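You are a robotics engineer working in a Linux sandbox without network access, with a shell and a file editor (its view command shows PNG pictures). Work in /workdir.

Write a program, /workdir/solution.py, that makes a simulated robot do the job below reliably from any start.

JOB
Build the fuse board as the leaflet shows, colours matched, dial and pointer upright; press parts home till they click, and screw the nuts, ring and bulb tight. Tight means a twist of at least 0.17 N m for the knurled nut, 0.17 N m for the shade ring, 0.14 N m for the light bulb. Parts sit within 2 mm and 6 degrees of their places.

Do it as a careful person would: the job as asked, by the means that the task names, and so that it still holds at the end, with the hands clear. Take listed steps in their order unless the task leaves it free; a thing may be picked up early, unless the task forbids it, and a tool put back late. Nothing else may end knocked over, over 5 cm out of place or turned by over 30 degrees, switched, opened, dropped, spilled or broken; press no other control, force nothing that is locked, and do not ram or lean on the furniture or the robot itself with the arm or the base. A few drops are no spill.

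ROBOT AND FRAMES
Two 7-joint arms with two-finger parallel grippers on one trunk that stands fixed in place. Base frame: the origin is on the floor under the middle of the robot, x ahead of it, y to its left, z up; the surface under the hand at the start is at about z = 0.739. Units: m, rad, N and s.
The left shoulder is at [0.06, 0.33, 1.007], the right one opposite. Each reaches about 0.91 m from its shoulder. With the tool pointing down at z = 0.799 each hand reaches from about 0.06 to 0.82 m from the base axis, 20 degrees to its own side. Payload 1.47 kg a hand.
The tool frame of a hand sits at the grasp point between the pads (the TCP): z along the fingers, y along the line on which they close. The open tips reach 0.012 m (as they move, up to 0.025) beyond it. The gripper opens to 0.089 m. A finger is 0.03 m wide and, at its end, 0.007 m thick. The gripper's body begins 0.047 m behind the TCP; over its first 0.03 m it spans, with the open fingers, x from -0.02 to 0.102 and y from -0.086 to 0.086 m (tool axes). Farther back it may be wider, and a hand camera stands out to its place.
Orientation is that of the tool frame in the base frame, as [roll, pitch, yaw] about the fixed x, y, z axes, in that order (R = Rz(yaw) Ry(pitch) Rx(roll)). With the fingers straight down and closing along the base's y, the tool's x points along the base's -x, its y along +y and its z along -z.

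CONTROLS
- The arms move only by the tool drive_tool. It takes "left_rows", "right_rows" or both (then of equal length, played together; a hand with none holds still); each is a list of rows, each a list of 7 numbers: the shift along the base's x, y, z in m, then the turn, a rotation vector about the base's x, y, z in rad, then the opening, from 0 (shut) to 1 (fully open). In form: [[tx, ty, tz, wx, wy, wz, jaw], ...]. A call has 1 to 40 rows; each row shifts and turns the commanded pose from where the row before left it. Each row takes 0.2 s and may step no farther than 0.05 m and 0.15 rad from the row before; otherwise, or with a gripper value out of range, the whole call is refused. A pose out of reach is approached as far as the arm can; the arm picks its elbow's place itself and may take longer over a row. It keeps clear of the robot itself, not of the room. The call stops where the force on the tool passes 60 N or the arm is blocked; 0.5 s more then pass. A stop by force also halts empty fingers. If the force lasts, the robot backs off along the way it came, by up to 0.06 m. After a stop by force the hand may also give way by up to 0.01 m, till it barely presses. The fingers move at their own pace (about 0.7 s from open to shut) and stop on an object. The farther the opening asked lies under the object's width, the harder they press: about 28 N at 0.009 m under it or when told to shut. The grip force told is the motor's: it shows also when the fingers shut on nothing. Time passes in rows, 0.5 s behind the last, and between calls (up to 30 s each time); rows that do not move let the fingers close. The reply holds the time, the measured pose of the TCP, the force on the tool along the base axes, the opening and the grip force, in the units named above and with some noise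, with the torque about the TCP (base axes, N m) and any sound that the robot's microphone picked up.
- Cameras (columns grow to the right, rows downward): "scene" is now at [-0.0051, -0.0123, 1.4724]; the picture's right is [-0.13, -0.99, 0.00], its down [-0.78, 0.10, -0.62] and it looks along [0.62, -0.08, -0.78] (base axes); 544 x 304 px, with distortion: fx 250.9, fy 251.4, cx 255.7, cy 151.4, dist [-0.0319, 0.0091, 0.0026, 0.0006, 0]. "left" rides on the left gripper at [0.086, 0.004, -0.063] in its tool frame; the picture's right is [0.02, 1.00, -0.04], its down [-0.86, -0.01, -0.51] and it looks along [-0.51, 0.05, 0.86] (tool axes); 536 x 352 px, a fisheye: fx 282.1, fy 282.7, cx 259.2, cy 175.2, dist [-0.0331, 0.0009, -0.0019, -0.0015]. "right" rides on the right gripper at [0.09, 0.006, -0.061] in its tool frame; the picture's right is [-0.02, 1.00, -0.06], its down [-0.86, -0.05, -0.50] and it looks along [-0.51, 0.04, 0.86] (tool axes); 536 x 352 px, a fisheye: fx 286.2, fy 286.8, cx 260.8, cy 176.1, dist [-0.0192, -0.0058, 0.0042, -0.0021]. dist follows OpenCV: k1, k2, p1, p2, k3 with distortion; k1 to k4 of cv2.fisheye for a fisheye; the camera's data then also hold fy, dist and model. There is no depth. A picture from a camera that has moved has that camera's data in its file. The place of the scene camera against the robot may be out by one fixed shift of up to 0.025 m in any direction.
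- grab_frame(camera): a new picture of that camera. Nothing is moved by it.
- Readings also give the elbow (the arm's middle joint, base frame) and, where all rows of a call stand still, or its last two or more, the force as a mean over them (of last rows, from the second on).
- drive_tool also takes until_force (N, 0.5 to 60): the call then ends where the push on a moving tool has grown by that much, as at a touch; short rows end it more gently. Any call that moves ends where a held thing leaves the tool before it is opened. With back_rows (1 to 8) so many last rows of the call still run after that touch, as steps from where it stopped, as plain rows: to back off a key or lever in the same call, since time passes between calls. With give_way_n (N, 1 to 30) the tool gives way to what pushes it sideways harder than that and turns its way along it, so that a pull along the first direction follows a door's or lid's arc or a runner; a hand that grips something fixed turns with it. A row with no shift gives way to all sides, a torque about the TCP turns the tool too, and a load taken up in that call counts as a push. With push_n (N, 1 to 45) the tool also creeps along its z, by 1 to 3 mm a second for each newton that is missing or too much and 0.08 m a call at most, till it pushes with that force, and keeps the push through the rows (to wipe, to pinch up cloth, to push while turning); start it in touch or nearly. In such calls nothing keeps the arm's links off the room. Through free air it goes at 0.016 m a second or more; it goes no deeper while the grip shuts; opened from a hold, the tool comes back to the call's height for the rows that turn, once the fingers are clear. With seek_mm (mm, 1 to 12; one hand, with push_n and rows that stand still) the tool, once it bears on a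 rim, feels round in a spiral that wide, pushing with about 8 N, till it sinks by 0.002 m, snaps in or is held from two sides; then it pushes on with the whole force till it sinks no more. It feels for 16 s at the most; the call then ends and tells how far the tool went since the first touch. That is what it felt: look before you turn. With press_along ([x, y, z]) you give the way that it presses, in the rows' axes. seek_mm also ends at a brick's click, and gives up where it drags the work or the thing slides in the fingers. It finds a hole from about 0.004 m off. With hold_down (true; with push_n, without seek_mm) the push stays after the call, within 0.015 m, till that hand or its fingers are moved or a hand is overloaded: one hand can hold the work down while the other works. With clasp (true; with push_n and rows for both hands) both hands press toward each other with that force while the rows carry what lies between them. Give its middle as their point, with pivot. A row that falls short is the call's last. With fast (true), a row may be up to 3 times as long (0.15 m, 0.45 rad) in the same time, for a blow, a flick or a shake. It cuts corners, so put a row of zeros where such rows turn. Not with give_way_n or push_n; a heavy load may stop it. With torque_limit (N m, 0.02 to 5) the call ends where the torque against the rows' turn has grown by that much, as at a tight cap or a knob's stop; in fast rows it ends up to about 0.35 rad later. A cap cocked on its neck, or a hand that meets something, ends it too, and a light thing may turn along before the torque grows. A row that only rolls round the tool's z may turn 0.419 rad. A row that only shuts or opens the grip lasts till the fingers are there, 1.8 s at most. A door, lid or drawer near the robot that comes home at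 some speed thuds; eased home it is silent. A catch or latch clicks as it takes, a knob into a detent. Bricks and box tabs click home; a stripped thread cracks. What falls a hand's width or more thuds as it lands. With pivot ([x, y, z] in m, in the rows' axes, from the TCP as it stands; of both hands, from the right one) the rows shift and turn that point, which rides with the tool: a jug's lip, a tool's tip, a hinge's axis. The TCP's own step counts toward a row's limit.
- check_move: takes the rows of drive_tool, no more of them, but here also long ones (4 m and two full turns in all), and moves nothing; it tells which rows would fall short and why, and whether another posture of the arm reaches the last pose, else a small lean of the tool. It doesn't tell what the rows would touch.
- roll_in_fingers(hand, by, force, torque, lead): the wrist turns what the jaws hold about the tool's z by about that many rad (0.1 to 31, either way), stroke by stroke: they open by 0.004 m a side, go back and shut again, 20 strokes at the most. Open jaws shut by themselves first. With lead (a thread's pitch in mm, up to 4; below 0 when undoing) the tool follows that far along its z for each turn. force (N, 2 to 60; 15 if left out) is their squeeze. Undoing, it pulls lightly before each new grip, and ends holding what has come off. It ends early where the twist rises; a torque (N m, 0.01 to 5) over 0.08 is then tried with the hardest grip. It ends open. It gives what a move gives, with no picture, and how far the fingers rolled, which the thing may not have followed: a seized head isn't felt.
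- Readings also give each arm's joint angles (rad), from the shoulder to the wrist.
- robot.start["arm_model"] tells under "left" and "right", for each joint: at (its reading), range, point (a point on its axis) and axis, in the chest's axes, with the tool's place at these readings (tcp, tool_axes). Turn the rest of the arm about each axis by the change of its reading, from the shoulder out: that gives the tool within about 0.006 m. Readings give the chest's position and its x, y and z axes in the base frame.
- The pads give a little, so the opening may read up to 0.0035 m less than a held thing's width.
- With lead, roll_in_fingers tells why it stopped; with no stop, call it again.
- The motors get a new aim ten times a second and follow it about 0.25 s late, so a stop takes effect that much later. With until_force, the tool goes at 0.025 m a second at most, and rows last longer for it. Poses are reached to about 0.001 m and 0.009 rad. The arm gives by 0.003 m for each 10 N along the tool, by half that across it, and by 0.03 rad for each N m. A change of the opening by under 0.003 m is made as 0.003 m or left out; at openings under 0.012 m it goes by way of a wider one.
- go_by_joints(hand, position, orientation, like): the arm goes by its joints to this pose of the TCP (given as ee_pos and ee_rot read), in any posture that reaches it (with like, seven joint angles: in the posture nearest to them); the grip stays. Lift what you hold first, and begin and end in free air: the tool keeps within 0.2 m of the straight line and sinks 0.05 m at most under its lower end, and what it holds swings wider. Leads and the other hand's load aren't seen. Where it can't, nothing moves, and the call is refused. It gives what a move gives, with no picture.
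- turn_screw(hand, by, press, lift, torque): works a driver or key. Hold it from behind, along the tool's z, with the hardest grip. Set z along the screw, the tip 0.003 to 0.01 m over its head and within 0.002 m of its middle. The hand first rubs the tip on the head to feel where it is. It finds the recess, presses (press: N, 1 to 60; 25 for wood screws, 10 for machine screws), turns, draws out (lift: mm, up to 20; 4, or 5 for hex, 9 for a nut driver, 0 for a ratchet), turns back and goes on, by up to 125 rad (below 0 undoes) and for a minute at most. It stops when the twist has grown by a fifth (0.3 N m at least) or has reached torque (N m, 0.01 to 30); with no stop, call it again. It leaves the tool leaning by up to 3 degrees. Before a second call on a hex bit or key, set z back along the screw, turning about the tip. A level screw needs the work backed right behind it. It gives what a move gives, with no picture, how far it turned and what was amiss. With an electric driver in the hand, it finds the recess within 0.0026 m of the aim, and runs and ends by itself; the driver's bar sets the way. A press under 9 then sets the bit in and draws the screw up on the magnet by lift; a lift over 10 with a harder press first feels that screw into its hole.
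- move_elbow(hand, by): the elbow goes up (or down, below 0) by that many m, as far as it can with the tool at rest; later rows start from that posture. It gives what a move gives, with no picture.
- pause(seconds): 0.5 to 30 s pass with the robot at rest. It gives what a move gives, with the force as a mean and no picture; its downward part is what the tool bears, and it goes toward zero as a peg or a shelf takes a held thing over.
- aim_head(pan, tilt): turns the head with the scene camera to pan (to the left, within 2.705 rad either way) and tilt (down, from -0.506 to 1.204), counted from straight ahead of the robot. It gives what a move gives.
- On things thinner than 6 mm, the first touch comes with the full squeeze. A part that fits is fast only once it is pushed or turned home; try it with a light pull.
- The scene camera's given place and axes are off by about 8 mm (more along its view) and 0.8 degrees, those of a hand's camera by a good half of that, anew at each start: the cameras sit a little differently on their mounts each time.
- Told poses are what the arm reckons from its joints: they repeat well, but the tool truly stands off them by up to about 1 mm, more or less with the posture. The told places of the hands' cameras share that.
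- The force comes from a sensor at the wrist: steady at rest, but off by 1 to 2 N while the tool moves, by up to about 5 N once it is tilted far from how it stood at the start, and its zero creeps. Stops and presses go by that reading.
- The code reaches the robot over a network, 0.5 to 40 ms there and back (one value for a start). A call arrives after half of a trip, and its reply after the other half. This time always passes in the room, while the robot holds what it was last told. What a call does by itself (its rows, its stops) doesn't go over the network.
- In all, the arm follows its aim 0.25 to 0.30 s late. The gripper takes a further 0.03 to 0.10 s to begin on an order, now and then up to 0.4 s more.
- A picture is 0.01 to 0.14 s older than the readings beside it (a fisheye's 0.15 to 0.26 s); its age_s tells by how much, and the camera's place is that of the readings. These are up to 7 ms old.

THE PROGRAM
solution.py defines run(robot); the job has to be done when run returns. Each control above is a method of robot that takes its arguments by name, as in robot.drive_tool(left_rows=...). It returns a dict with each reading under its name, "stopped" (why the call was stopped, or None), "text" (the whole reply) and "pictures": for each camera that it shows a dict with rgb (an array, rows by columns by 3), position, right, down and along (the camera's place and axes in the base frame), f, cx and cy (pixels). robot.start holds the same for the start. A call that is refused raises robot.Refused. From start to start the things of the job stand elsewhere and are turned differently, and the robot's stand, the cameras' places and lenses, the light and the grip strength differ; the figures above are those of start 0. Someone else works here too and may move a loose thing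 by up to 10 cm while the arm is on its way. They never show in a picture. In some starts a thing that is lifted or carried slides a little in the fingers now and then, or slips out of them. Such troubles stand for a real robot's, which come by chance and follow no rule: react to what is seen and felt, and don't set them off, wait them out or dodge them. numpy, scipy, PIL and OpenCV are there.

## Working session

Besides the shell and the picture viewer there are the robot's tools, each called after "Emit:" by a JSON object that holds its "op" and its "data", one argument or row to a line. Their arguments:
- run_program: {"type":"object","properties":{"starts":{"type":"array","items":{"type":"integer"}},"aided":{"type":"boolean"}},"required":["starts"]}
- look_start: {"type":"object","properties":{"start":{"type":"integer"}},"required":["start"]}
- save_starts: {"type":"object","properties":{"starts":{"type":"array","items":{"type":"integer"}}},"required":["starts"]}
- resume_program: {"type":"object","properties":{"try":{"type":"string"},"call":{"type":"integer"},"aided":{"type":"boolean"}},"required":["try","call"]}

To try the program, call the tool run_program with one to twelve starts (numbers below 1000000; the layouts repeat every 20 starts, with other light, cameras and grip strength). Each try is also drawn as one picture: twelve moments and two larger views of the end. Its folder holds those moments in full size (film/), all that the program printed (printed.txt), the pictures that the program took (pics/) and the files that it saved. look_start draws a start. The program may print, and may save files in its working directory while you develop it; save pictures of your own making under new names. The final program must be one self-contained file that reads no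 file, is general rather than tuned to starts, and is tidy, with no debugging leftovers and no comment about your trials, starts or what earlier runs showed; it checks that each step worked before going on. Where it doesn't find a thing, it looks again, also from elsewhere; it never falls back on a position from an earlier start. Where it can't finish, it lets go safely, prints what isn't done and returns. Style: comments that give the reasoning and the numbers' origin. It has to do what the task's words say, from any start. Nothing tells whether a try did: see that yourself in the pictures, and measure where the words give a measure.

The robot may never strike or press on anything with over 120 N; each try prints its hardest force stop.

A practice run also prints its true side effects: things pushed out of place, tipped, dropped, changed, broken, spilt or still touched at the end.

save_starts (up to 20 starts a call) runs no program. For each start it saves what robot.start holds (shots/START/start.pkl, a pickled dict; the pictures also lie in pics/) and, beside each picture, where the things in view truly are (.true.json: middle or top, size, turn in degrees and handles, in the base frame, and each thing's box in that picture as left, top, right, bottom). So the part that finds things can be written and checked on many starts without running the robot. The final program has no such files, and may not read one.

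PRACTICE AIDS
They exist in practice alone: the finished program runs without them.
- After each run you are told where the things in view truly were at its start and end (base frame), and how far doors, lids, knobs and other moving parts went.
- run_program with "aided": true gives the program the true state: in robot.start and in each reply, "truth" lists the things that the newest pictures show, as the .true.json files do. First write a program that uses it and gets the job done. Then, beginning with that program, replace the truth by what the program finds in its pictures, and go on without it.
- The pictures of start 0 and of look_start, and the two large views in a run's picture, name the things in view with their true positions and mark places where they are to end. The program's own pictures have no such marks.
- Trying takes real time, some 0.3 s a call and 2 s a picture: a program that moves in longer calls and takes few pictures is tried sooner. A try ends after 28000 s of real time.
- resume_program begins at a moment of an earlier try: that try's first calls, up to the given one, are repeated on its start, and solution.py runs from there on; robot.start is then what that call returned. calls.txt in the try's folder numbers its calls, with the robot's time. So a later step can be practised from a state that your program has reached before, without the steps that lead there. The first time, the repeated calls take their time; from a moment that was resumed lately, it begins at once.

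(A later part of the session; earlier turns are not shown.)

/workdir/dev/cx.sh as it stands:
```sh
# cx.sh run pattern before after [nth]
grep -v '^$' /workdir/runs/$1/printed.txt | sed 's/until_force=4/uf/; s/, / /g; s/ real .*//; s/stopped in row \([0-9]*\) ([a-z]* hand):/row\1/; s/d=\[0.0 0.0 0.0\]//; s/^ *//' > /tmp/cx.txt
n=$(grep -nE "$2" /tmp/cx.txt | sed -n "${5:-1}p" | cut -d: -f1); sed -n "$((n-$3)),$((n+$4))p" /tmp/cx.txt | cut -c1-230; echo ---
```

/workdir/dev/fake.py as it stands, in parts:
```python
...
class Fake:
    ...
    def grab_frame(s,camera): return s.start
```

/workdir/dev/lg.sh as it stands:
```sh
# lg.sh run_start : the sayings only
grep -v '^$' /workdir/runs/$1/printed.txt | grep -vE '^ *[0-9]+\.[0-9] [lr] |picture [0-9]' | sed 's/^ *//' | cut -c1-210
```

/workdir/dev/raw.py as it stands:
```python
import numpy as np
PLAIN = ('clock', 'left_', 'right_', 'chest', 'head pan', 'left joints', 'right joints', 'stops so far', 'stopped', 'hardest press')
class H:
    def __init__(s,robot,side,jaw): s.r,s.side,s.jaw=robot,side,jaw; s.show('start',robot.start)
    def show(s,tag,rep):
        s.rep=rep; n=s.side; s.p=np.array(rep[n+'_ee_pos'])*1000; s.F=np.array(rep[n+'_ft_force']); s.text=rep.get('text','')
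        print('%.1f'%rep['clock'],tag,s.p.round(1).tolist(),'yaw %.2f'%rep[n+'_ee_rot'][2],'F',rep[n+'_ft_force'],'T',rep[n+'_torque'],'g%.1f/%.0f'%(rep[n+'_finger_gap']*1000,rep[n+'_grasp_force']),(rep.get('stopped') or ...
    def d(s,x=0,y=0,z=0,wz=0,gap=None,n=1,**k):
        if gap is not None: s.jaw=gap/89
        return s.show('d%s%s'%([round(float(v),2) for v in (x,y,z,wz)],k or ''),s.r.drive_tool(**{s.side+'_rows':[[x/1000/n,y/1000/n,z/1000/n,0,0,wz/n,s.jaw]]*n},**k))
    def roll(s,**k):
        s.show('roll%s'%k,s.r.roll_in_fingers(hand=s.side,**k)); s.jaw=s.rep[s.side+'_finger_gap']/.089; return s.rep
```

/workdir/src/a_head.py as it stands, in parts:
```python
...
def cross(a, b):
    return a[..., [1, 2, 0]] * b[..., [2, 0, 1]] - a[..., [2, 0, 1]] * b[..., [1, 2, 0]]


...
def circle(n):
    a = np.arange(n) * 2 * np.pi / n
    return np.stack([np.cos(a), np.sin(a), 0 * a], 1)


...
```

Emit:
{"op": "resume_program", "data": {
  "try": "011_start5",
  "call": 84
}}

```text
start 5: the program ran to its end; ended at 157 s after 23 calls; force stops 0; side effects: fb ring is still touched; picture: runs/012_start5/film.png
truly, at the start (base frame, m): fuse board middle [0.596, -0.096, 0.768], turned -90.0 degrees; neutral block middle [0.577, 0.209, 0.741], turned -57.0 degrees; brass link middle [0.481, -0.425, 0.738], turned -119.0 degrees; yellow-marked fuse base middle [0.513, -0.513, 0.746], turned 84.0 degrees; yellow-marked fuse carrier middle [0.363, -0.139, 0.745], turned 59.0 degrees; pilot lamp middle [0.723, 0.315, 0.746], turned 132.0 degrees; red-marked fuse base middle [0.412, 0.275, 0.746], turned 169.0 degrees; red-marked fuse carrier middle [0.526, -0.315, 0.745], turned -97.0 degrees; pilot lamp middle [0.805, 0.134, 0.746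], turned -73.0 degrees; blue-marked fuse base middle [0.679, -0.371, 0.746], turned 160.0 degrees; blue-marked fuse carrier middle [0.715, 0.128, 0.745], turned 173.0 degrees; pilot lamp middle [0.36, 0.121, 0.746], turned -35.0 degrees; voltmeter middle [0.903, 0.252, 0.749], turned -70.0 degrees; selector knob middle [0.461, -0.36, 0.743], turned -75.0 degrees; cable bush middle [0.748, -0.133, 0.743], turned -167.0 degrees; cable bush middle [0.342, -0.195, 0.743], turned 9.0 degrees
truly, at the end (base frame, m): fuse board middle [0.596, -0.096, 0.768], turned -90.0 degrees; neutral block middle [0.577, 0.209, 0.741], turned -57.0 degrees; brass link middle [0.481, -0.425, 0.738], turned -119.0 degrees; yellow-marked fuse base middle [0.513, -0.513, 0.746], turned 84.0 degrees; yellow-marked fuse carrier middle [0.363, -0.139, 0.745], turned 59.0 degrees; pilot lamp middle [0.723, 0.315, 0.746], turned 132.0 degrees; red-marked fuse base middle [0.412, 0.275, 0.746], turned 169.0 degrees; red-marked fuse carrier middle [0.526, -0.315, 0.745], turned -97.0 degrees; pilot lamp middle [0.805, 0.134, 0.746], turned -73.0 degrees; blue-marked fuse base middle [0.679, -0.371, 0.746], turned 160.0 degrees; blue-marked fuse carrier middle [0.715, 0.128, 0.745], turned 173.0 degrees; pilot lamp middle [0.36, 0.121, 0.746], turned -35.0 degrees; voltmeter middle [0.903, 0.252, 0.749], turned -70.0 degrees; selector knob middle [0.461, -0.36, 0.743], turned -75.0 degrees; cable bush middle [0.748, -0.133, 0.743], turned -167.0 degrees; cable bush middle [0.342, -0.195, 0.743], turned 9.0 degrees
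d[0.0, 0.0, -0.5, 0.0] [660.8, -220.3, 820.9] yaw 2.10 F [-0.1, -0.3, 0.2] T [0.03, -0.02, 0.01] g44.5/28 
123.5 d[0.0, 0.0, -0.5, 0.0] [660.8, -220.3, 821.0] yaw 2.10 F [-0.2, -0.2, 0.2] T [0.02, -0.03, 0.01] g44.5/28 
124.2 d[0.0, 0.0, -0.5, 0.0] [661.0, -220.5, 819.8] yaw 2.10 F [-0.2, -0.2, 0.4] T [0.01, -0.02, 0.0] g43.6/27 
124.9 d[0.0, 0.0, -0.5, 0.0] [661.0, -220.3, 820.0] yaw 2.10 F [-0.2, -0.1, 0.1] T [0.0, -0.02, 0.01] g43.6/27 
126.5 d[0.0, 0.0, -0.5, 0.0] [660.9, -220.0, 818.7] yaw 2.10 F [-1.2, -1.9, -0.5] T [0.01, -0.12, 0.01] g43.6/26 
128.0 d[0.0, 0.0, -0.5, 0.0] [661.1, -219.7, 818.3] yaw 2.10 F [-0.5, -0.7, 0.0] T [0.0, -0.07, 0.01] g43.6/26 
128.7 d[0.0, 0.0, -0.5, 0.0] [661.0, -219.7, 818.2] yaw 2.10 F [-0.4, -0.4, -0.1] T [-0.01, -0.06, 0.01] g43.6/26 
129.5 d[0.0, 0.0, -0.5, 0.0] [661.1, -219.7, 818.3] yaw 2.10 F [-0.3, -0.4, 0.0] T [0.01, -0.04, 0.01] g43.6/27 
130.2 d[0.0, 0.0, -0.5, 0.0] [661.5, -219.9, 818.0] yaw 2.10 F [-0.6, -0.4, 1.5] T [0.01, -0.06, 0.01] g43.6/26 
131.0 d[0.0, 0.0, -0.5, 0.0] [661.5, -219.9, 818.0] yaw 2.10 F [-0.1, -0.5, 2.2] T [0.01, -0.05, 0.02] g43.6/26 
131.7 d[0.0, 0.0, -0.5, 0.0] [661.5, -219.9, 818.0] yaw 2.10 F [-1.2, -0.5, 4.1] T [-0.01, 0.0, 0.01] g43.6/26 
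132.7 d[-1.8, -0.3, -4.0, 0.0] [661.4, -219.9, 818.0] yaw 2.10 F [-0.3, -0.8, 8.6] T [-0.03, 0.05, 0.02] g43.6/26 
133.6 d[-1.8, -0.3, -4.0, 0.0] [661.2, -220.0, 818.0] yaw 2.10 F [1.0, -0.1, 12.5] T [-0.04, 0.04, 0.01] g43.6/26 
134.5 d[-1.8, -0.3, -4.0, 0.0] [661.1, -219.9, 817.8] yaw 2.10 F [0.2, -0.4, 17.2] T [-0.07, 0.09, 0.01] g43.6/26 
135.5 d[-1.8, -0.3, -4.0, 0.0] [660.6, -219.7, 817.4] yaw 2.10 F [1.3, -0.7, 20.4] T [-0.06, 0.07, 0.02] g43.6/26 
136.4 d[-1.8, -0.3, -4.0, 0.0] [660.2, -219.7, 815.7] yaw 2.10 F [3.2, 0.1, 22.3] T [0.01, -0.06, -0.03] g43.6/27 
137.4 d[-1.8, -0.3, -4.0, 0.0] [659.4, -219.2, 808.1] yaw 2.10 F [10.6, 1.9, 15.7] T [-0.18, 0.23, 0.09] g43.2/25 
138.3 d[-1.8, -0.3, -4.0, 0.0] [659.4, -219.2, 808.1] yaw 2.10 F [10.3, 2.0, 21.5] T [-0.22, 0.4, 0.09] g43.2/26 
139.2 d[-1.8, -0.3, -4.0, 0.0] [659.3, -219.1, 808.1] yaw 2.10 F [11.2, 1.8, 26.0] T [-0.26, 0.51, 0.11] g43.2/26 
140.6 d[14.4, 2.4, 32.0, 0.0] [660.3, -218.8, 815.9] yaw 2.10 F [-0.4, -0.3, -0.3] T [0.03, -0.06, 0.0] g43.2/25 
157.2 roll{'by': 31, 'force': 15, 'torque': 0.22, 'lead': 3} [661.5, -221.1, 814.3] yaw 0.18 F [-0.5, 0.0, 0.1] T [0.03, -0.06, 0.0] g43.2/28 it has come off its thread and is still held heard: pop fingers rolled: 5.061 strokes: 3
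```

```bash
cd /workdir; head -5 runs/012_start5/printed.txt; cat dev/raw.py > solution.py; cat >> solution.py <<'E'
def run(robot):
    h=H(robot,'right',0)
    h.d(z=823.5-h.p[2],n=6)
    h.d(gap=54)
    h.d(z=818-h.p[2],n=2)
    for i in range(3):
        if h.roll(by=31,force=15,torque=.22,lead=3)['stopped']: break
    h.d(gap=0)
    h.d(wz=-.4,n=10,torque_limit=.25)
    h.d()
    h.d(gap=60)
    h.d(z=60,n=3)
E
```

```text
119.5 start [661.1, -220.4, 845.1] yaw 2.10 F [-0.3, -0.2, 0.1] T [0.02, -0.03, -0.01] g44.5/28 
121.2 d[0.0, 0.0, -22.6, 0.0] [660.8, -220.3, 821.9] yaw 2.10 F [-0.3, -0.2, 0.1] T [0.02, -0.06, 0.01] g44.5/28 
122.0 d[0.0, 0.0, -0.5, 0.0] [660.8, -220.3, 822.0] yaw 2.10 F [-0.2, -0.2, 0.1] T [0.03, -0.03, 0.01] g44.5/28 
122.7 d[0.0, 0.0, -0.5, 0.0] [660.8, -220.3, 820.9] yaw 2.10 F [-0.1, -0.3, 0.2] T [0.03, -0.02, 0.01] g44.5/28 
123.5 d[0.0, 0.0, -0.5, 0.0] [660.8, -220.3, 821.0] yaw 2.10 F [-0.2, -0.2, 0.2] T [0.02, -0.03, 0.01] g44.5/28 
```

Emit:
{"op": "resume_program", "data": {
  "try": "011_start5",
  "call": 84
}}

```text
start 5: the program ran to its end; ended at 180 s after 9 calls; force stops 0; side effects: none; picture: runs/013_start5/film.png
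truly, at the start (base frame, m): fuse board middle [0.596, -0.096, 0.768], turned -90.0 degrees; neutral block middle [0.577, 0.209, 0.741], turned -57.0 degrees; brass link middle [0.481, -0.425, 0.738], turned -119.0 degrees; yellow-marked fuse base middle [0.513, -0.513, 0.746], turned 84.0 degrees; yellow-marked fuse carrier middle [0.363, -0.139, 0.745], turned 59.0 degrees; pilot lamp middle [0.723, 0.315, 0.746], turned 132.0 degrees; red-marked fuse base middle [0.412, 0.275, 0.746], turned 169.0 degrees; red-marked fuse carrier middle [0.526, -0.315, 0.745], turned -97.0 degrees; pilot lamp middle [0.805, 0.134, 0.746], turned -73.0 degrees; blue-marked fuse base middle [0.679, -0.371, 0.746], turned 160.0 degrees; blue-marked fuse carrier middle [0.715, 0.128, 0.745], turned 173.0 degrees; pilot lamp middle [0.36, 0.121, 0.746], turned -35.0 degrees; voltmeter middle [0.903, 0.252, 0.749], turned -70.0 degrees; selector knob middle [0.461, -0.36, 0.743], turned -75.0 degrees; cable bush middle [0.748, -0.133, 0.743], turned -167.0 degrees; cable bush middle [0.342, -0.195, 0.743], turned 9.0 degrees
truly, at the end (base frame, m): fuse board middle [0.596, -0.096, 0.768], turned -90.0 degrees; neutral block middle [0.577, 0.209, 0.741], turned -57.0 degrees; brass link middle [0.481, -0.425, 0.738], turned -119.0 degrees; yellow-marked fuse base middle [0.513, -0.513, 0.746], turned 84.0 degrees; yellow-marked fuse carrier middle [0.363, -0.139, 0.745], turned 59.0 degrees; pilot lamp middle [0.723, 0.315, 0.746], turned 132.0 degrees; red-marked fuse base middle [0.412, 0.275, 0.746], turned 169.0 degrees; red-marked fuse carrier middle [0.526, -0.315, 0.745], turned -97.0 degrees; pilot lamp middle [0.805, 0.134, 0.746], turned -73.0 degrees; blue-marked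 fuse base middle [0.679, -0.371, 0.746], turned 160.0 degrees; blue-marked fuse carrier middle [0.715, 0.128, 0.745], turned 173.0 degrees; pilot lamp middle [0.36, 0.121, 0.746], turned -35.0 degrees; voltmeter middle [0.903, 0.252, 0.749], turned -70.0 degrees; selector knob middle [0.461, -0.36, 0.743], turned -75.0 degrees; cable bush middle [0.748, -0.133, 0.743], turned -167.0 degrees; cable bush middle [0.342, -0.195, 0.743], turned 9.0 degrees
119.5 start [661.1, -220.4, 845.1] yaw 2.10 F [-0.3, -0.2, 0.1] T [0.02, -0.03, -0.01] g44.5/28 
121.2 d[0.0, 0.0, -21.6, 0.0] [660.7, -220.3, 823.1] yaw 2.10 F [-0.3, -0.2, 0.1] T [0.01, -0.05, 0.01] g44.5/28 
122.2 d[0.0, 0.0, 0.0, 0.0] [660.7, -220.4, 823.1] yaw 2.10 F [-0.2, -0.2, 0.4] T [0.03, -0.03, 0.01] g54.3/0 
123.1 d[0.0, 0.0, -5.1, 0.0] [661.1, -220.2, 817.7] yaw 2.10 F [-0.2, -0.3, 0.1] T [0.04, -0.04, 0.01] g54.3/0 
174.5 roll{'by': 31, 'force': 15, 'torque': 0.22, 'lead': 3} [661.0, -221.2, 813.0] yaw -1.70 F [-0.5, -0.1, 0.3] T [0.01, -0.08, 0.0] g65.7/0 the twist at the wrist rose to the torque asked for fingers rolled: 13.701 strokes: 6
176.2 d[0.0, 0.0, 0.0, 0.0] [661.0, -221.2, 813.1] yaw -1.70 F [-0.2, -0.3, 0.2] T [0.04, -0.05, 0.0] g44.9/28 
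177.2 d[0.0, 0.0, 0.0, -0.4]{'torque_limit': 0.25} [661.1, -221.0, 813.1] yaw -1.72 F [-0.4, 0.2, 0.2] T [0.02, -0.07, -0.18] g44.9/28 stopped in row 3 (right hand): the torque grew by the amount
177.9 d[0.0, 0.0, 0.0, 0.0] [661.1, -221.0, 813.1] yaw -1.72 F [-0.3, 0.1, -0.1] T [0.0, -0.04, -0.18] g44.9/27 
178.9 d[0.0, 0.0, 0.0, 0.0] [661.1, -221.0, 813.1] yaw -1.71 F [-0.4, -0.3, -0.1] T [0.03, -0.06, 0.0] g59.5/0 
180.0 d[0.0, 0.0, 60.0, 0.0] [660.7, -220.5, 872.8] yaw -1.71 F [-0.3, -0.5, -0.1] T [0.06, -0.04, 0.0] g59.5/0
```

```bash
cd /workdir && cat dev/raw.py > solution.py; cat >> solution.py <<'E'
def run(robot):
    h=H(robot,'right',.7)
    for t in (.18,.22,.3,.4,.55,.8):
        h.roll(by=6,force=15,torque=t,lead=3.6)
    h.d(z=60,n=3)
E
bash dev/cx.sh 011_start0 'SCREW light' 16 0
```

```text
187.5 r drive d=[-0.3 -0.0 0.0] [731.9 -199.9 880.8] F [-0.1 -0.6 -1.4] g42.5 
188.5 r drive uf d=[0.6 -0.1 -7.9] [732.7 -199.6 872.5] F [-0.1 -0.6 -1.8] g42.5 
191.1 r drive uf d=[-0.2 -0.4 -21.6] [733.3 -200.2 858.0] F [0.2 -0.3 -0.7] g42.5 row10 FORCE heard: pop
insert left 7.1 of 18.0
192.1 r drive  [733.3 -200.2 858.0] F [0.1 -0.3 -1.3] g48.0  heard: snap
193.4 r drive d=[0.0 0.0 72.9] [732.4 -199.9 930.5] F [-0.3 -0.4 -1.5] g48.0 
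194.6 r drive  [732.6 -199.9 930.7] F [-0.1 -0.4 -1.4] g88.9 
196.5 r go_by [726.4 -231.4 931.8] F [0.1 -0.3 -0.7] g88.9 
198.3 r go_by [739.8 -212.2 914.9] F [-0.2 -0.3 0.0] g88.9 
199.1 r drive  [739.8 -212.2 914.9] F [-0.3 -0.2 0.1] g88.9 
picture 21
bulb 
200.0 r drive  [739.8 -212.2 914.9] F [-0.1 -0.3 0.0] g66.0 
202.4 r drive uf d=[0.2 0.4 -42.1] [740.0 -212.0 872.5] F [0.0 -0.1 0.3] g66.0 
203.8 r drive uf d=[0.0 0.2 -7.7] [740.2 -212.3 864.8] F [0.2 -0.3 0.0] g66.0 
264.0 r roll_ by=31 force=15 torque=0.18 lead=3.6 [739.4 -211.2 858.7] F [0.1 -0.5 -0.1] g62.0 the twist at the wrist rose to the torque asked for fingers rolled: 13.561 strokes: 7 stopped: the twist at the wrist rose to the torqu
SCREW light bulb from 7.1 went 6.1
---
```

Emit:
{"op": "resume_program", "data": {
  "try": "011_start0",
  "call": 122
}}

```text
start 0: the program ran to its end; ended at 336 s after 7 calls; force stops 0; side effects: none; picture: runs/014_start0/film.png
truly, at the start (base frame, m): fuse board middle [0.677, -0.101, 0.772], turned -87.0 degrees; neutral block middle [0.434, 0.261, 0.748], turned -15.0 degrees; brass link middle [0.442, -0.178, 0.745], turned 33.0 degrees; red-marked fuse base middle [0.647, -0.435, 0.753], turned 89.0 degrees; red-marked fuse carrier middle [0.644, -0.492, 0.752], turned 83.0 degrees; pilot lamp middle [0.692, 0.17, 0.753], turned -145.0 degrees; blue-marked fuse base middle [0.759, 0.313, 0.753], turned -77.0 degrees; blue-marked fuse carrier middle [0.828, 0.075, 0.752], turned -107.0 degrees; pilot lamp middle [0.831, 0.0, 0.753], turned 74.0 degrees; yellow-marked fuse base middle [0.663, -0.382, 0.753], turned -85.0 degrees; yellow-marked fuse carrier middle [0.612, 0.286, 0.752], turned 71.0 degrees; pilot lamp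 middle [0.689, 0.1, 0.753], turned 31.0 degrees; voltmeter middle [0.592, -0.306, 0.755], turned -119.0 degrees; selector knob middle [0.475, 0.194, 0.75], turned -73.0 degrees; cable bush middle [0.872, -0.539, 0.75], turned -16.0 degrees; cable bush middle [0.38, 0.002, 0.75], turned 161.0 degrees
truly, at the end (base frame, m): fuse board middle [0.714, -0.077, 0.772], turned -110.0 degrees; neutral block middle [0.434, 0.261, 0.748], turned -15.0 degrees; brass link middle [0.442, -0.178, 0.745], turned 33.0 degrees; red-marked fuse base middle [0.647, -0.435, 0.753], turned 89.0 degrees; red-marked fuse carrier middle [0.644, -0.492, 0.752], turned 83.0 degrees; pilot lamp middle [0.685, 0.179, 0.753], turned 143.0 degrees; blue-marked fuse base middle [0.759, 0.313, 0.753], turned -77.0 degrees; blue-marked fuse carrier middle [0.828, 0.075, 0.752], turned -107.0 degrees; pilot lamp middle [0.865, -0.008, 0.768], turned -15.0 degrees; yellow-marked fuse base middle [0.663, -0.382, 0.753], turned -85.0 degrees; yellow-marked fuse carrier middle [0.612, 0.286, 0.752], turned 71.0 degrees; pilot lamp middle [0.679, 0.128, 0.753], turned 108.0 degrees; voltmeter middle [0.592, -0.306, 0.755], turned -119.0 degrees; selector knob middle [0.475, 0.194, 0.75], turned -73.0 degrees; cable bush middle [0.872, -0.539, 0.75], turned -16.0 degrees; cable bush middle [0.38, 0.002, 0.75], turned 161.0 degrees
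264.0 start [739.4, -211.1, 858.5] yaw -0.05 F [0.1, -0.5, -0.1] T [0.07, 0.02, 0.0] g62.0/0 the twist at the wrist rose to the torque asked for fingers rolled: 13.561 strokes: 7
276.1 roll{'by': 6, 'force': 15, 'torque': 0.18, 'lead': 3.6} [739.3, -211.2, 858.7] yaw -0.11 F [0.3, -0.4, 0.0] T [0.05, 0.04, -0.01] g62.7/0 the twist at the wrist rose to the torque asked for fingers rolled: 0.017 strokes: 2
288.3 roll{'by': 6, 'force': 15, 'torque': 0.22, 'lead': 3.6} [739.6, -211.8, 858.5] yaw -0.25 F [0.1, -0.4, -0.4] T [0.05, 0.02, -0.01] g62.0/0 the twist at the wrist rose to the torque asked for fingers rolled: 0.017 strokes: 2
300.5 roll{'by': 6, 'force': 15, 'torque': 0.3, 'lead': 3.6} [739.1, -212.0, 858.5] yaw -0.36 F [0.3, -0.3, -0.3] T [0.04, 0.05, -0.01] g62.7/0 the twist at the wrist rose to the torque asked for fingers rolled: 0.017 strokes: 2
312.8 roll{'by': 6, 'force': 15, 'torque': 0.4, 'lead': 3.6} [738.7, -212.3, 858.5] yaw -0.49 F [0.0, -0.2, -0.2] T [0.02, 0.0, -0.01] g62.5/0 the twist at the wrist rose to the torque asked for fingers rolled: 0.017 strokes: 2
322.7 roll{'by': 6, 'force': 15, 'torque': 0.55, 'lead': 3.6} [738.4, -212.5, 858.8] yaw -0.54 F [-0.4, -0.8, 0.0] T [0.02, -0.01, -0.04] g41.6/28 it has come off its thread and is still held fingers rolled: 0.017 strokes: 2
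335.2 roll{'by': 6, 'force': 15, 'torque': 0.8, 'lead': 3.6} [737.7, -211.0, 858.4] yaw -0.82 F [0.2, -0.3, -0.2] T [0.03, 0.03, -0.01] g62.0/0 the twist at the wrist rose to the torque asked for fingers rolled: 0.122 strokes: 2
336.4 d[0.0, 0.0, 60.0, 0.0] [737.0, -211.9, 917.4] yaw -0.82 F [-0.1, -0.6, -0.6] T [0.07, 0.0, -0.02] g62.0/0
```

```bash
cd /workdir && cat dev/raw.py > solution.py; cat >> solution.py <<'E'
def run(robot):
    h=H(robot,'right',.7)
    h.d(gap=0); h.d(n=3)
    for i in range(9): h.d(wz=-.015)
    h.d(n=5)
    h.d(z=-7,x=-3,y=-.5,n=3)
    for i in range(7): h.d(wz=-.015)
    h.d(n=5)
    h.d(z=7,x=3,y=.5,n=3)
    h.d(gap=60)
    h.d(z=60,n=3)
    print('\n'*2500)
E
```

```text
(no output)
```

Emit:
{"op": "resume_program", "data": {
  "try": "011_start0",
  "call": 122
}}

```text
start 0: the program ran to its end; ended at 287 s after 24 calls; force stops 0; side effects: none; picture: runs/015_start0/film.png
truly, at the start (base frame, m): fuse board middle [0.677, -0.101, 0.772], turned -87.0 degrees; neutral block middle [0.434, 0.261, 0.748], turned -15.0 degrees; brass link middle [0.442, -0.178, 0.745], turned 33.0 degrees; red-marked fuse base middle [0.647, -0.435, 0.753], turned 89.0 degrees; red-marked fuse carrier middle [0.644, -0.492, 0.752], turned 83.0 degrees; pilot lamp middle [0.692, 0.17, 0.753], turned -145.0 degrees; blue-marked fuse base middle [0.759, 0.313, 0.753], turned -77.0 degrees; blue-marked fuse carrier middle [0.828, 0.075, 0.752], turned -107.0 degrees; pilot lamp middle [0.831, 0.0, 0.753], turned 74.0 degrees; yellow-marked fuse base middle [0.663, -0.382, 0.753], turned -85.0 degrees; yellow-marked fuse carrier middle [0.612, 0.286, 0.752], turned 71.0 degrees; pilot lamp middle [0.689, 0.1, 0.753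], turned 31.0 degrees; voltmeter middle [0.592, -0.306, 0.755], turned -119.0 degrees; selector knob middle [0.475, 0.194, 0.75], turned -73.0 degrees; cable bush middle [0.872, -0.539, 0.75], turned -16.0 degrees; cable bush middle [0.38, 0.002, 0.75], turned 161.0 degrees
truly, at the end (base frame, m): fuse board middle [0.686, -0.095, 0.772], turned -93.0 degrees; neutral block middle [0.434, 0.261, 0.748], turned -15.0 degrees; brass link middle [0.442, -0.178, 0.745], turned 33.0 degrees; red-marked fuse base middle [0.647, -0.435, 0.753], turned 89.0 degrees; red-marked fuse carrier middle [0.644, -0.492, 0.752], turned 83.0 degrees; pilot lamp middle [0.692, 0.17, 0.753], turned -145.0 degrees; blue-marked fuse base middle [0.759, 0.313, 0.753], turned -77.0 degrees; blue-marked fuse carrier middle [0.828, 0.075, 0.752], turned -107.0 degrees; pilot lamp middle [0.831, 0.0, 0.753], turned 74.0 degrees; yellow-marked fuse base middle [0.663, -0.382, 0.753], turned -85.0 degrees; yellow-marked fuse carrier middle [0.612, 0.286, 0.752], turned 71.0 degrees; pilot lamp middle [0.689, 0.1, 0.753], turned 31.0 degrees; voltmeter middle [0.592, -0.306, 0.755], turned -119.0 degrees; selector knob middle [0.475, 0.194, 0.75], turned -73.0 degrees; cable bush middle [0.872, -0.539, 0.75], turned -16.0 degrees; cable bush middle [0.38, 0.002, 0.75], turned 161.0 degrees
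```

```bash
cd /workdir && grep -v '^$' runs/015_start0/printed.txt | sed 's/, / /g' | cut -c1-130
```

```text
264.0 start [739.4 -211.1 858.5] yaw -0.05 F [0.1 -0.5 -0.1] T [0.07 0.02 0.0] g62.0/0 the twist at the wrist rose to the torque a
265.7 d[0.0 0.0 0.0 0.0] [739.4 -211.1 858.7] yaw -0.05 F [0.1 -0.2 0.0] T [0.05 0.02 -0.02] g42.5/28 
266.9 d[0.0 0.0 0.0 0.0] [739.4 -211.1 858.7] yaw -0.05 F [0.0 -0.3 0.0] T [0.07 0.0 -0.02] g42.5/28 
267.6 d[0.0 0.0 0.0 -0.01] [739.4 -211.1 858.7] yaw -0.06 F [0.1 -0.4 -0.2] T [0.06 0.01 0.19] g42.5/28 
268.4 d[0.0 0.0 0.0 -0.01] [739.5 -211.1 858.6] yaw -0.07 F [0.2 -0.5 -0.4] T [0.07 0.03 0.17] g42.5/28 
269.1 d[0.0 0.0 0.0 -0.01] [739.5 -211.1 858.6] yaw -0.09 F [0.3 -0.6 -0.6] T [0.07 0.04 0.21] g42.5/28 
269.9 d[0.0 0.0 0.0 -0.01] [739.5 -211.1 858.6] yaw -0.10 F [-0.2 -0.6 -0.4] T [0.07 -0.01 0.2] g42.5/28 
270.7 d[0.0 0.0 0.0 -0.01] [739.5 -211.1 858.6] yaw -0.12 F [0.2 -0.4 -0.2] T [0.02 0.04 0.2] g42.5/28 
271.4 d[0.0 0.0 0.0 -0.01] [739.5 -211.1 858.6] yaw -0.13 F [0.2 -0.4 -0.3] T [0.03 0.04 0.17] g42.5/28 
272.2 d[0.0 0.0 0.0 -0.01] [739.5 -211.1 858.6] yaw -0.15 F [0.2 -0.6 -0.4] T [0.04 0.03 0.21] g42.5/28 
273.0 d[0.0 0.0 0.0 -0.01] [739.5 -211.1 858.6] yaw -0.16 F [0.1 -0.6 -0.3] T [0.06 0.03 0.19] g42.5/28 
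273.7 d[0.0 0.0 0.0 -0.01] [739.5 -211.1 858.6] yaw -0.18 F [0.2 -0.7 0.0] T [0.07 0.03 0.21] g42.5/28 
275.3 d[0.0 0.0 0.0 0.0] [739.5 -211.1 858.6] yaw -0.18 F [0.3 -0.5 0.0] T [0.05 0.04 0.13] g42.5/28 
276.5 d[-3.0 -0.5 -7.0 0.0] [738.9 -211.3 858.6] yaw -0.18 F [3.9 0.4 6.8] T [-0.05 0.03 0.1] g42.5/28 
277.2 d[0.0 0.0 0.0 -0.01] [738.6 -211.1 858.7] yaw -0.19 F [3.8 0.0 7.0] T [-0.03 0.02 0.19] g42.5/28 
278.0 d[0.0 0.0 0.0 -0.01] [738.6 -211.1 858.7] yaw -0.20 F [1.9 0.0 7.5] T [-0.03 0.06 0.19] g42.5/28 
278.7 d[0.0 0.0 0.0 -0.01] [738.6 -211.1 858.7] yaw -0.21 F [1.9 0.0 7.5] T [-0.06 0.05 0.5] g42.5/28 
279.5 d[0.0 0.0 0.0 -0.01] [738.6 -211.1 858.6] yaw -0.22 F [0.4 -0.7 7.4] T [0.05 0.02 0.73] g42.5/28 
280.3 d[0.0 0.0 0.0 -0.01] [738.5 -211.1 858.5] yaw -0.23 F [0.7 -0.4 7.1] T [0.03 0.07 0.72] g42.5/28 
281.0 d[0.0 0.0 0.0 -0.01] [738.3 -211.1 858.5] yaw -0.25 F [0.8 -0.4 7.3] T [0.03 0.05 0.7] g42.5/28 
281.8 d[0.0 0.0 0.0 -0.01] [738.3 -211.1 858.3] yaw -0.27 F [1.4 -0.4 7.6] T [0.0 0.06 0.65] g42.5/28 
283.4 d[0.0 0.0 0.0 0.0] [738.3 -211.1 858.3] yaw -0.27 F [1.6 -0.4 7.6] T [0.01 0.08 0.63] g42.5/28 
284.5 d[3.0 0.5 7.0 0.0] [738.5 -211.1 858.3] yaw -0.27 F [-2.0 -1.1 1.0] T [0.1 0.08 0.56] g42.5/27 
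285.5 d[0.0 0.0 0.0 0.0] [739.4 -211.6 857.9] yaw -0.29 F [0.2 -0.5 0.0] T [0.07 0.03 -0.01] g60.1/0 
286.8 d[0.0 0.0 60.0 0.0] [739.4 -211.3 918.3] yaw -0.29 F [0.3 -0.3 -0.2] T [0.05 0.05 -0.01] g60.1/0 
```

```bash
cd /workdir && grep -n ' 272.9 s' runs/010_start13/calls.txt; cat dev/raw.py > solution.py; cat >> solution.py <<'E'
def run(robot):
    from scipy.spatial.transform import Rotation
    h=H(robot,'left',0)
    h.d(z=10,n=2); h.d(n=4); F0,T0=h.F,np.array(h.rep['left_torque'])
    h.d(z=-10,n=4)
    for i in range(3):
        h.d(z=-3); h.d(n=3); R=Rotation.from_euler('xyz',h.rep['left_ee_rot']).as_matrix()
        F=(h.F-F0)@R; T=(np.array(h.rep['left_torque'])-T0)@R
        print('line point',(np.cross(F,T)/(F@F)*1000).round(),'dir',(F/np.linalg.norm(F)).round(2))
    print(R.round(2))
    robot.aim_head(pan=0.1,tilt=1.15); robot.grab_frame(camera='scene')
    print('\n'*2500)
E
bash dev/cx.sh 010_start9 'PRESS fuse base' 6 0 1; bash dev/lg.sh 010_start9 | grep -E 'PRESS|insert' | cut -c1-70 | paste - - | head -20
```

```text
190:190 272.9 s drive_tool
554.4 l drive d=[2.6 -0.3 0.0] [589.4 -17.2 887.4] F [-0.2 -0.1 -0.1] g19.6 
556.7 l drive uf d=[-1.1 0.0 -43.9] [587.9 -17.5 842.9] F [0.0 -0.3 0.2] g19.6 
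558.5 l drive uf d=[0.4 0.3 -8.0] [588.3 -17.1 839.1] F [-0.4 -0.2 1.1] g19.6 row5 FORCE
559.7 l drive d=[-2.3 1.5 -6.0] [587.7 -16.6 839.1] F [0.4 -0.4 7.7] g19.6 
560.9 l drive d=[-1.9 1.4 -6.0] [587.3 -16.2 838.8] F [-0.5 -0.7 14.1] g20.1 
562.0 l drive d=[-2.3 1.2 -6.0] [585.8 -16.6 837.7] F [-1.2 -1.4 20.8] g20.7  heard: snap
PRESS fuse base touch 1.2 end -0.2 True [-1.2 -1.4 20.8]
---
insert left 9.5 of 12.2	PRESS cable bush touch 1.0 end 0.1 True [ 1.9  1.3 43. ]
insert left 1.1 of 12.2	PRESS cable bush touch 1.3 end -0.2 True [ 2.5  1.4 34.3]
insert left 2.3 of 22.2	PRESS pilot lamp touch 2.3 end 1.1 True [ 4.5 -1.6 23.6]
insert left 2.5 of 22.2	PRESS pilot lamp touch 2.7 end 1.4 True [ 3.7  0.8 23. ]
insert left 19.3 of 22.2	PRESS pilot lamp touch 2.5 end 1.5 True [ 2.2 -1.8 31.1]
insert left 1.8 of 12.2	PRESS selector knob touch 2.2 end 1.1 True [ 1.5  1.1 23.2]
insert left 1.2 of 21.2	PRESS voltmeter touch 2.2 end 0.5 True [ 0.2 -2.3 26.8]
insert left 8.6 of 10.6	PRESS fuse base touch 1.2 end -0.2 True [-1.2 -1.4 20.8]
insert left 1.7 of 10.6	PRESS fuse base touch 1.0 end -3.2 True [ 2.9  7.4 18.2]
insert left 8.9 of 10.6	PRESS fuse base touch 1.3 end -2.8 True [ 2.1  6.9 18.7]
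```

Emit:
{"op": "resume_program", "data": {
  "try": "010_start13",
  "call": 190
}}

```text
start 13: the program ran to its end; ended at 285 s after 11 calls; force stops 0; side effects: fb pilot yellow is still touched; fb bush1 is still touched; picture: runs/016_start13/film.png
truly, at the start (base frame, m): fuse board middle [0.443, 0.147, 0.768], turned -1.0 degrees; neutral block middle [0.554, -0.061, 0.744], turned 19.0 degrees; brass link middle [0.694, 0.08, 0.741], turned -87.0 degrees; blue-marked fuse base middle [0.714, 0.575, 0.749], turned 103.0 degrees; blue-marked fuse carrier middle [0.387, 0.38, 0.748], turned -154.0 degrees; pilot lamp middle [0.677, 0.459, 0.749], turned -8.0 degrees; red-marked fuse base middle [0.668, -0.1, 0.749], turned 6.0 degrees; red-marked fuse carrier middle [0.695, 0.165, 0.748], turned -92.0 degrees; pilot lamp middle [0.645, 0.22, 0.749], turned -11.0 degrees; yellow-marked fuse base middle [0.54, 0.364, 0.749], turned 12.0 degrees; yellow-marked fuse carrier middle [0.728, 0.283, 0.748], turned 77.0 degrees; pilot lamp middle [0.501, 0.535, 0.749], turned 122.0 degrees; voltmeter middle [0.672, -0.328, 0.751], turned 140.0 degrees; selector knob middle [0.589, 0.415, 0.746], turned 5.0 degrees; cable bush middle [0.435, -0.29, 0.745], turned 29.0 degrees; cable bush middle [0.433, -0.149, 0.745], turned -72.0 degrees
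truly, at the end (base frame, m): fuse board middle [0.443, 0.147, 0.768], turned -1.0 degrees; neutral block middle [0.554, -0.061, 0.744], turned 19.0 degrees; brass link middle [0.694, 0.08, 0.741], turned -87.0 degrees; blue-marked fuse base middle [0.714, 0.575, 0.749], turned 103.0 degrees; blue-marked fuse carrier middle [0.387, 0.38, 0.748], turned -154.0 degrees; pilot lamp middle [0.392, 0.213, 0.772], turned -30.0 degrees; red-marked fuse base middle [0.668, -0.1, 0.749], turned 6.0 degrees; red-marked fuse carrier middle [0.695, 0.165, 0.748], turned -92.0 degrees; pilot lamp middle [0.645, 0.22, 0.749], turned -11.0 degrees; yellow-marked fuse base middle [0.54, 0.364, 0.749], turned 12.0 degrees; yellow-marked fuse carrier middle [0.728, 0.283, 0.748], turned 77.0 degrees; pilot lamp middle [0.377, -0.052, 0.761], turned 51.0 degrees; voltmeter middle [0.672, -0.328, 0.751], turned 140.0 degrees; selector knob middle [0.589, 0.415, 0.746], turned 5.0 degrees; cable bush middle [0.414, 0.065, 0.772], turned 13.0 degrees; cable bush middle [0.468, 0.064, 0.772], turned -100.0 degrees
```

```bash
cd /workdir && grep -v '^$' runs/016_start13/printed.txt | sed 's/, / /g' | cut -c1-130 | tail -13; ls runs/016_start13/pics | tail -3
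```

```text
277.6 d[0.0 0.0 -10.0 0.0] [383.3 -39.1 776.7] yaw -2.08 F [0.7 -0.9 0.6] T [0.14 0.05 -0.15] g27.2/28 
278.4 d[0.0 0.0 -3.0 0.0] [383.2 -39.2 775.5] yaw -2.08 F [0.2 -0.5 5.3] T [0.6 -0.14 -0.1] g27.2/28 
279.6 d[0.0 0.0 0.0 0.0] [383.2 -39.2 775.4] yaw -2.08 F [-0.9 -1.1 7.1] T [0.8 -0.19 0.0] g27.2/28 
line point [-55.  21. -87.] dir [ 0.85  0.17 -0.5 ]
280.4 d[0.0 0.0 -3.0 0.0] [383.9 -39.3 774.2] yaw -2.08 F [-2.6 -0.1 11.5] T [1.18 -0.39 0.17] g27.2/28 
281.5 d[0.0 0.0 0.0 0.0] [383.9 -39.3 774.3] yaw -2.08 F [-2.6 0.5 11.9] T [1.2 -0.38 0.24] g27.2/27 
line point [-64.  13. -77.] dir [ 0.76  0.29 -0.58]
282.3 d[0.0 0.0 -3.0 0.0] [384.4 -39.4 773.0] yaw -2.08 F [-2.1 1.4 13.7] T [1.34 -0.43 0.24] g27.2/28 
283.5 d[0.0 0.0 0.0 0.0] [384.4 -39.4 773.0] yaw -2.08 F [-2.8 1.2 13.5] T [1.34 -0.49 0.3] g27.2/28 
line point [-67.   8. -75.] dir [ 0.73  0.29 -0.62]
[[-0.31 -0.88 -0.37]
 [-0.56  0.48 -0.68]
 [ 0.77  0.   -0.63]]
233_scene.json
233_scene.png
```

```bash
cd /workdir && python3 - <<'E'
import cv2,json,numpy as np
from scipy.spatial.transform import Rotation
im=cv2.imread('runs/016_start13/pics/233_scene.png'); c=json.load(open('runs/016_start13/pics/233_scene.json'))
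R=np.array([[-0.31,-0.88,-0.37],[-0.56,0.48,-0.68],[0.77,0.,-0.63]]); R=Rotation.from_matrix(R).as_matrix(); p=np.array([.3844,-.0394,.773])
A=np.array([c['right'],c['down'],c['along']]); k=4
im=cv2.resize(im,None,fx=k,fy=k,interpolation=cv2.INTER_CUBIC)
def pr(q):
    v=A@(p+R@q-np.array(c['position'])); return (int((v[0]/v[2]*c['f']+c['cx'])*k),int((v[1]/v[2]*c['f']+c['cy'])*k))
for z in (-.08,-.15):
    for a in np.arange(0,6.28,.26): cv2.circle(im,pr(np.array([.063*np.cos(a),.063*np.sin(a),z])),2,(0,255,0),-1)
x,y=pr(np.zeros(3)); cv2.circle(im,(x,y),3,(0,0,255),-1)
cv2.imwrite('v/a.png',im[max(0,y-300):y+200,max(0,x-500):x+150])
E
```

```text
(no output)
```

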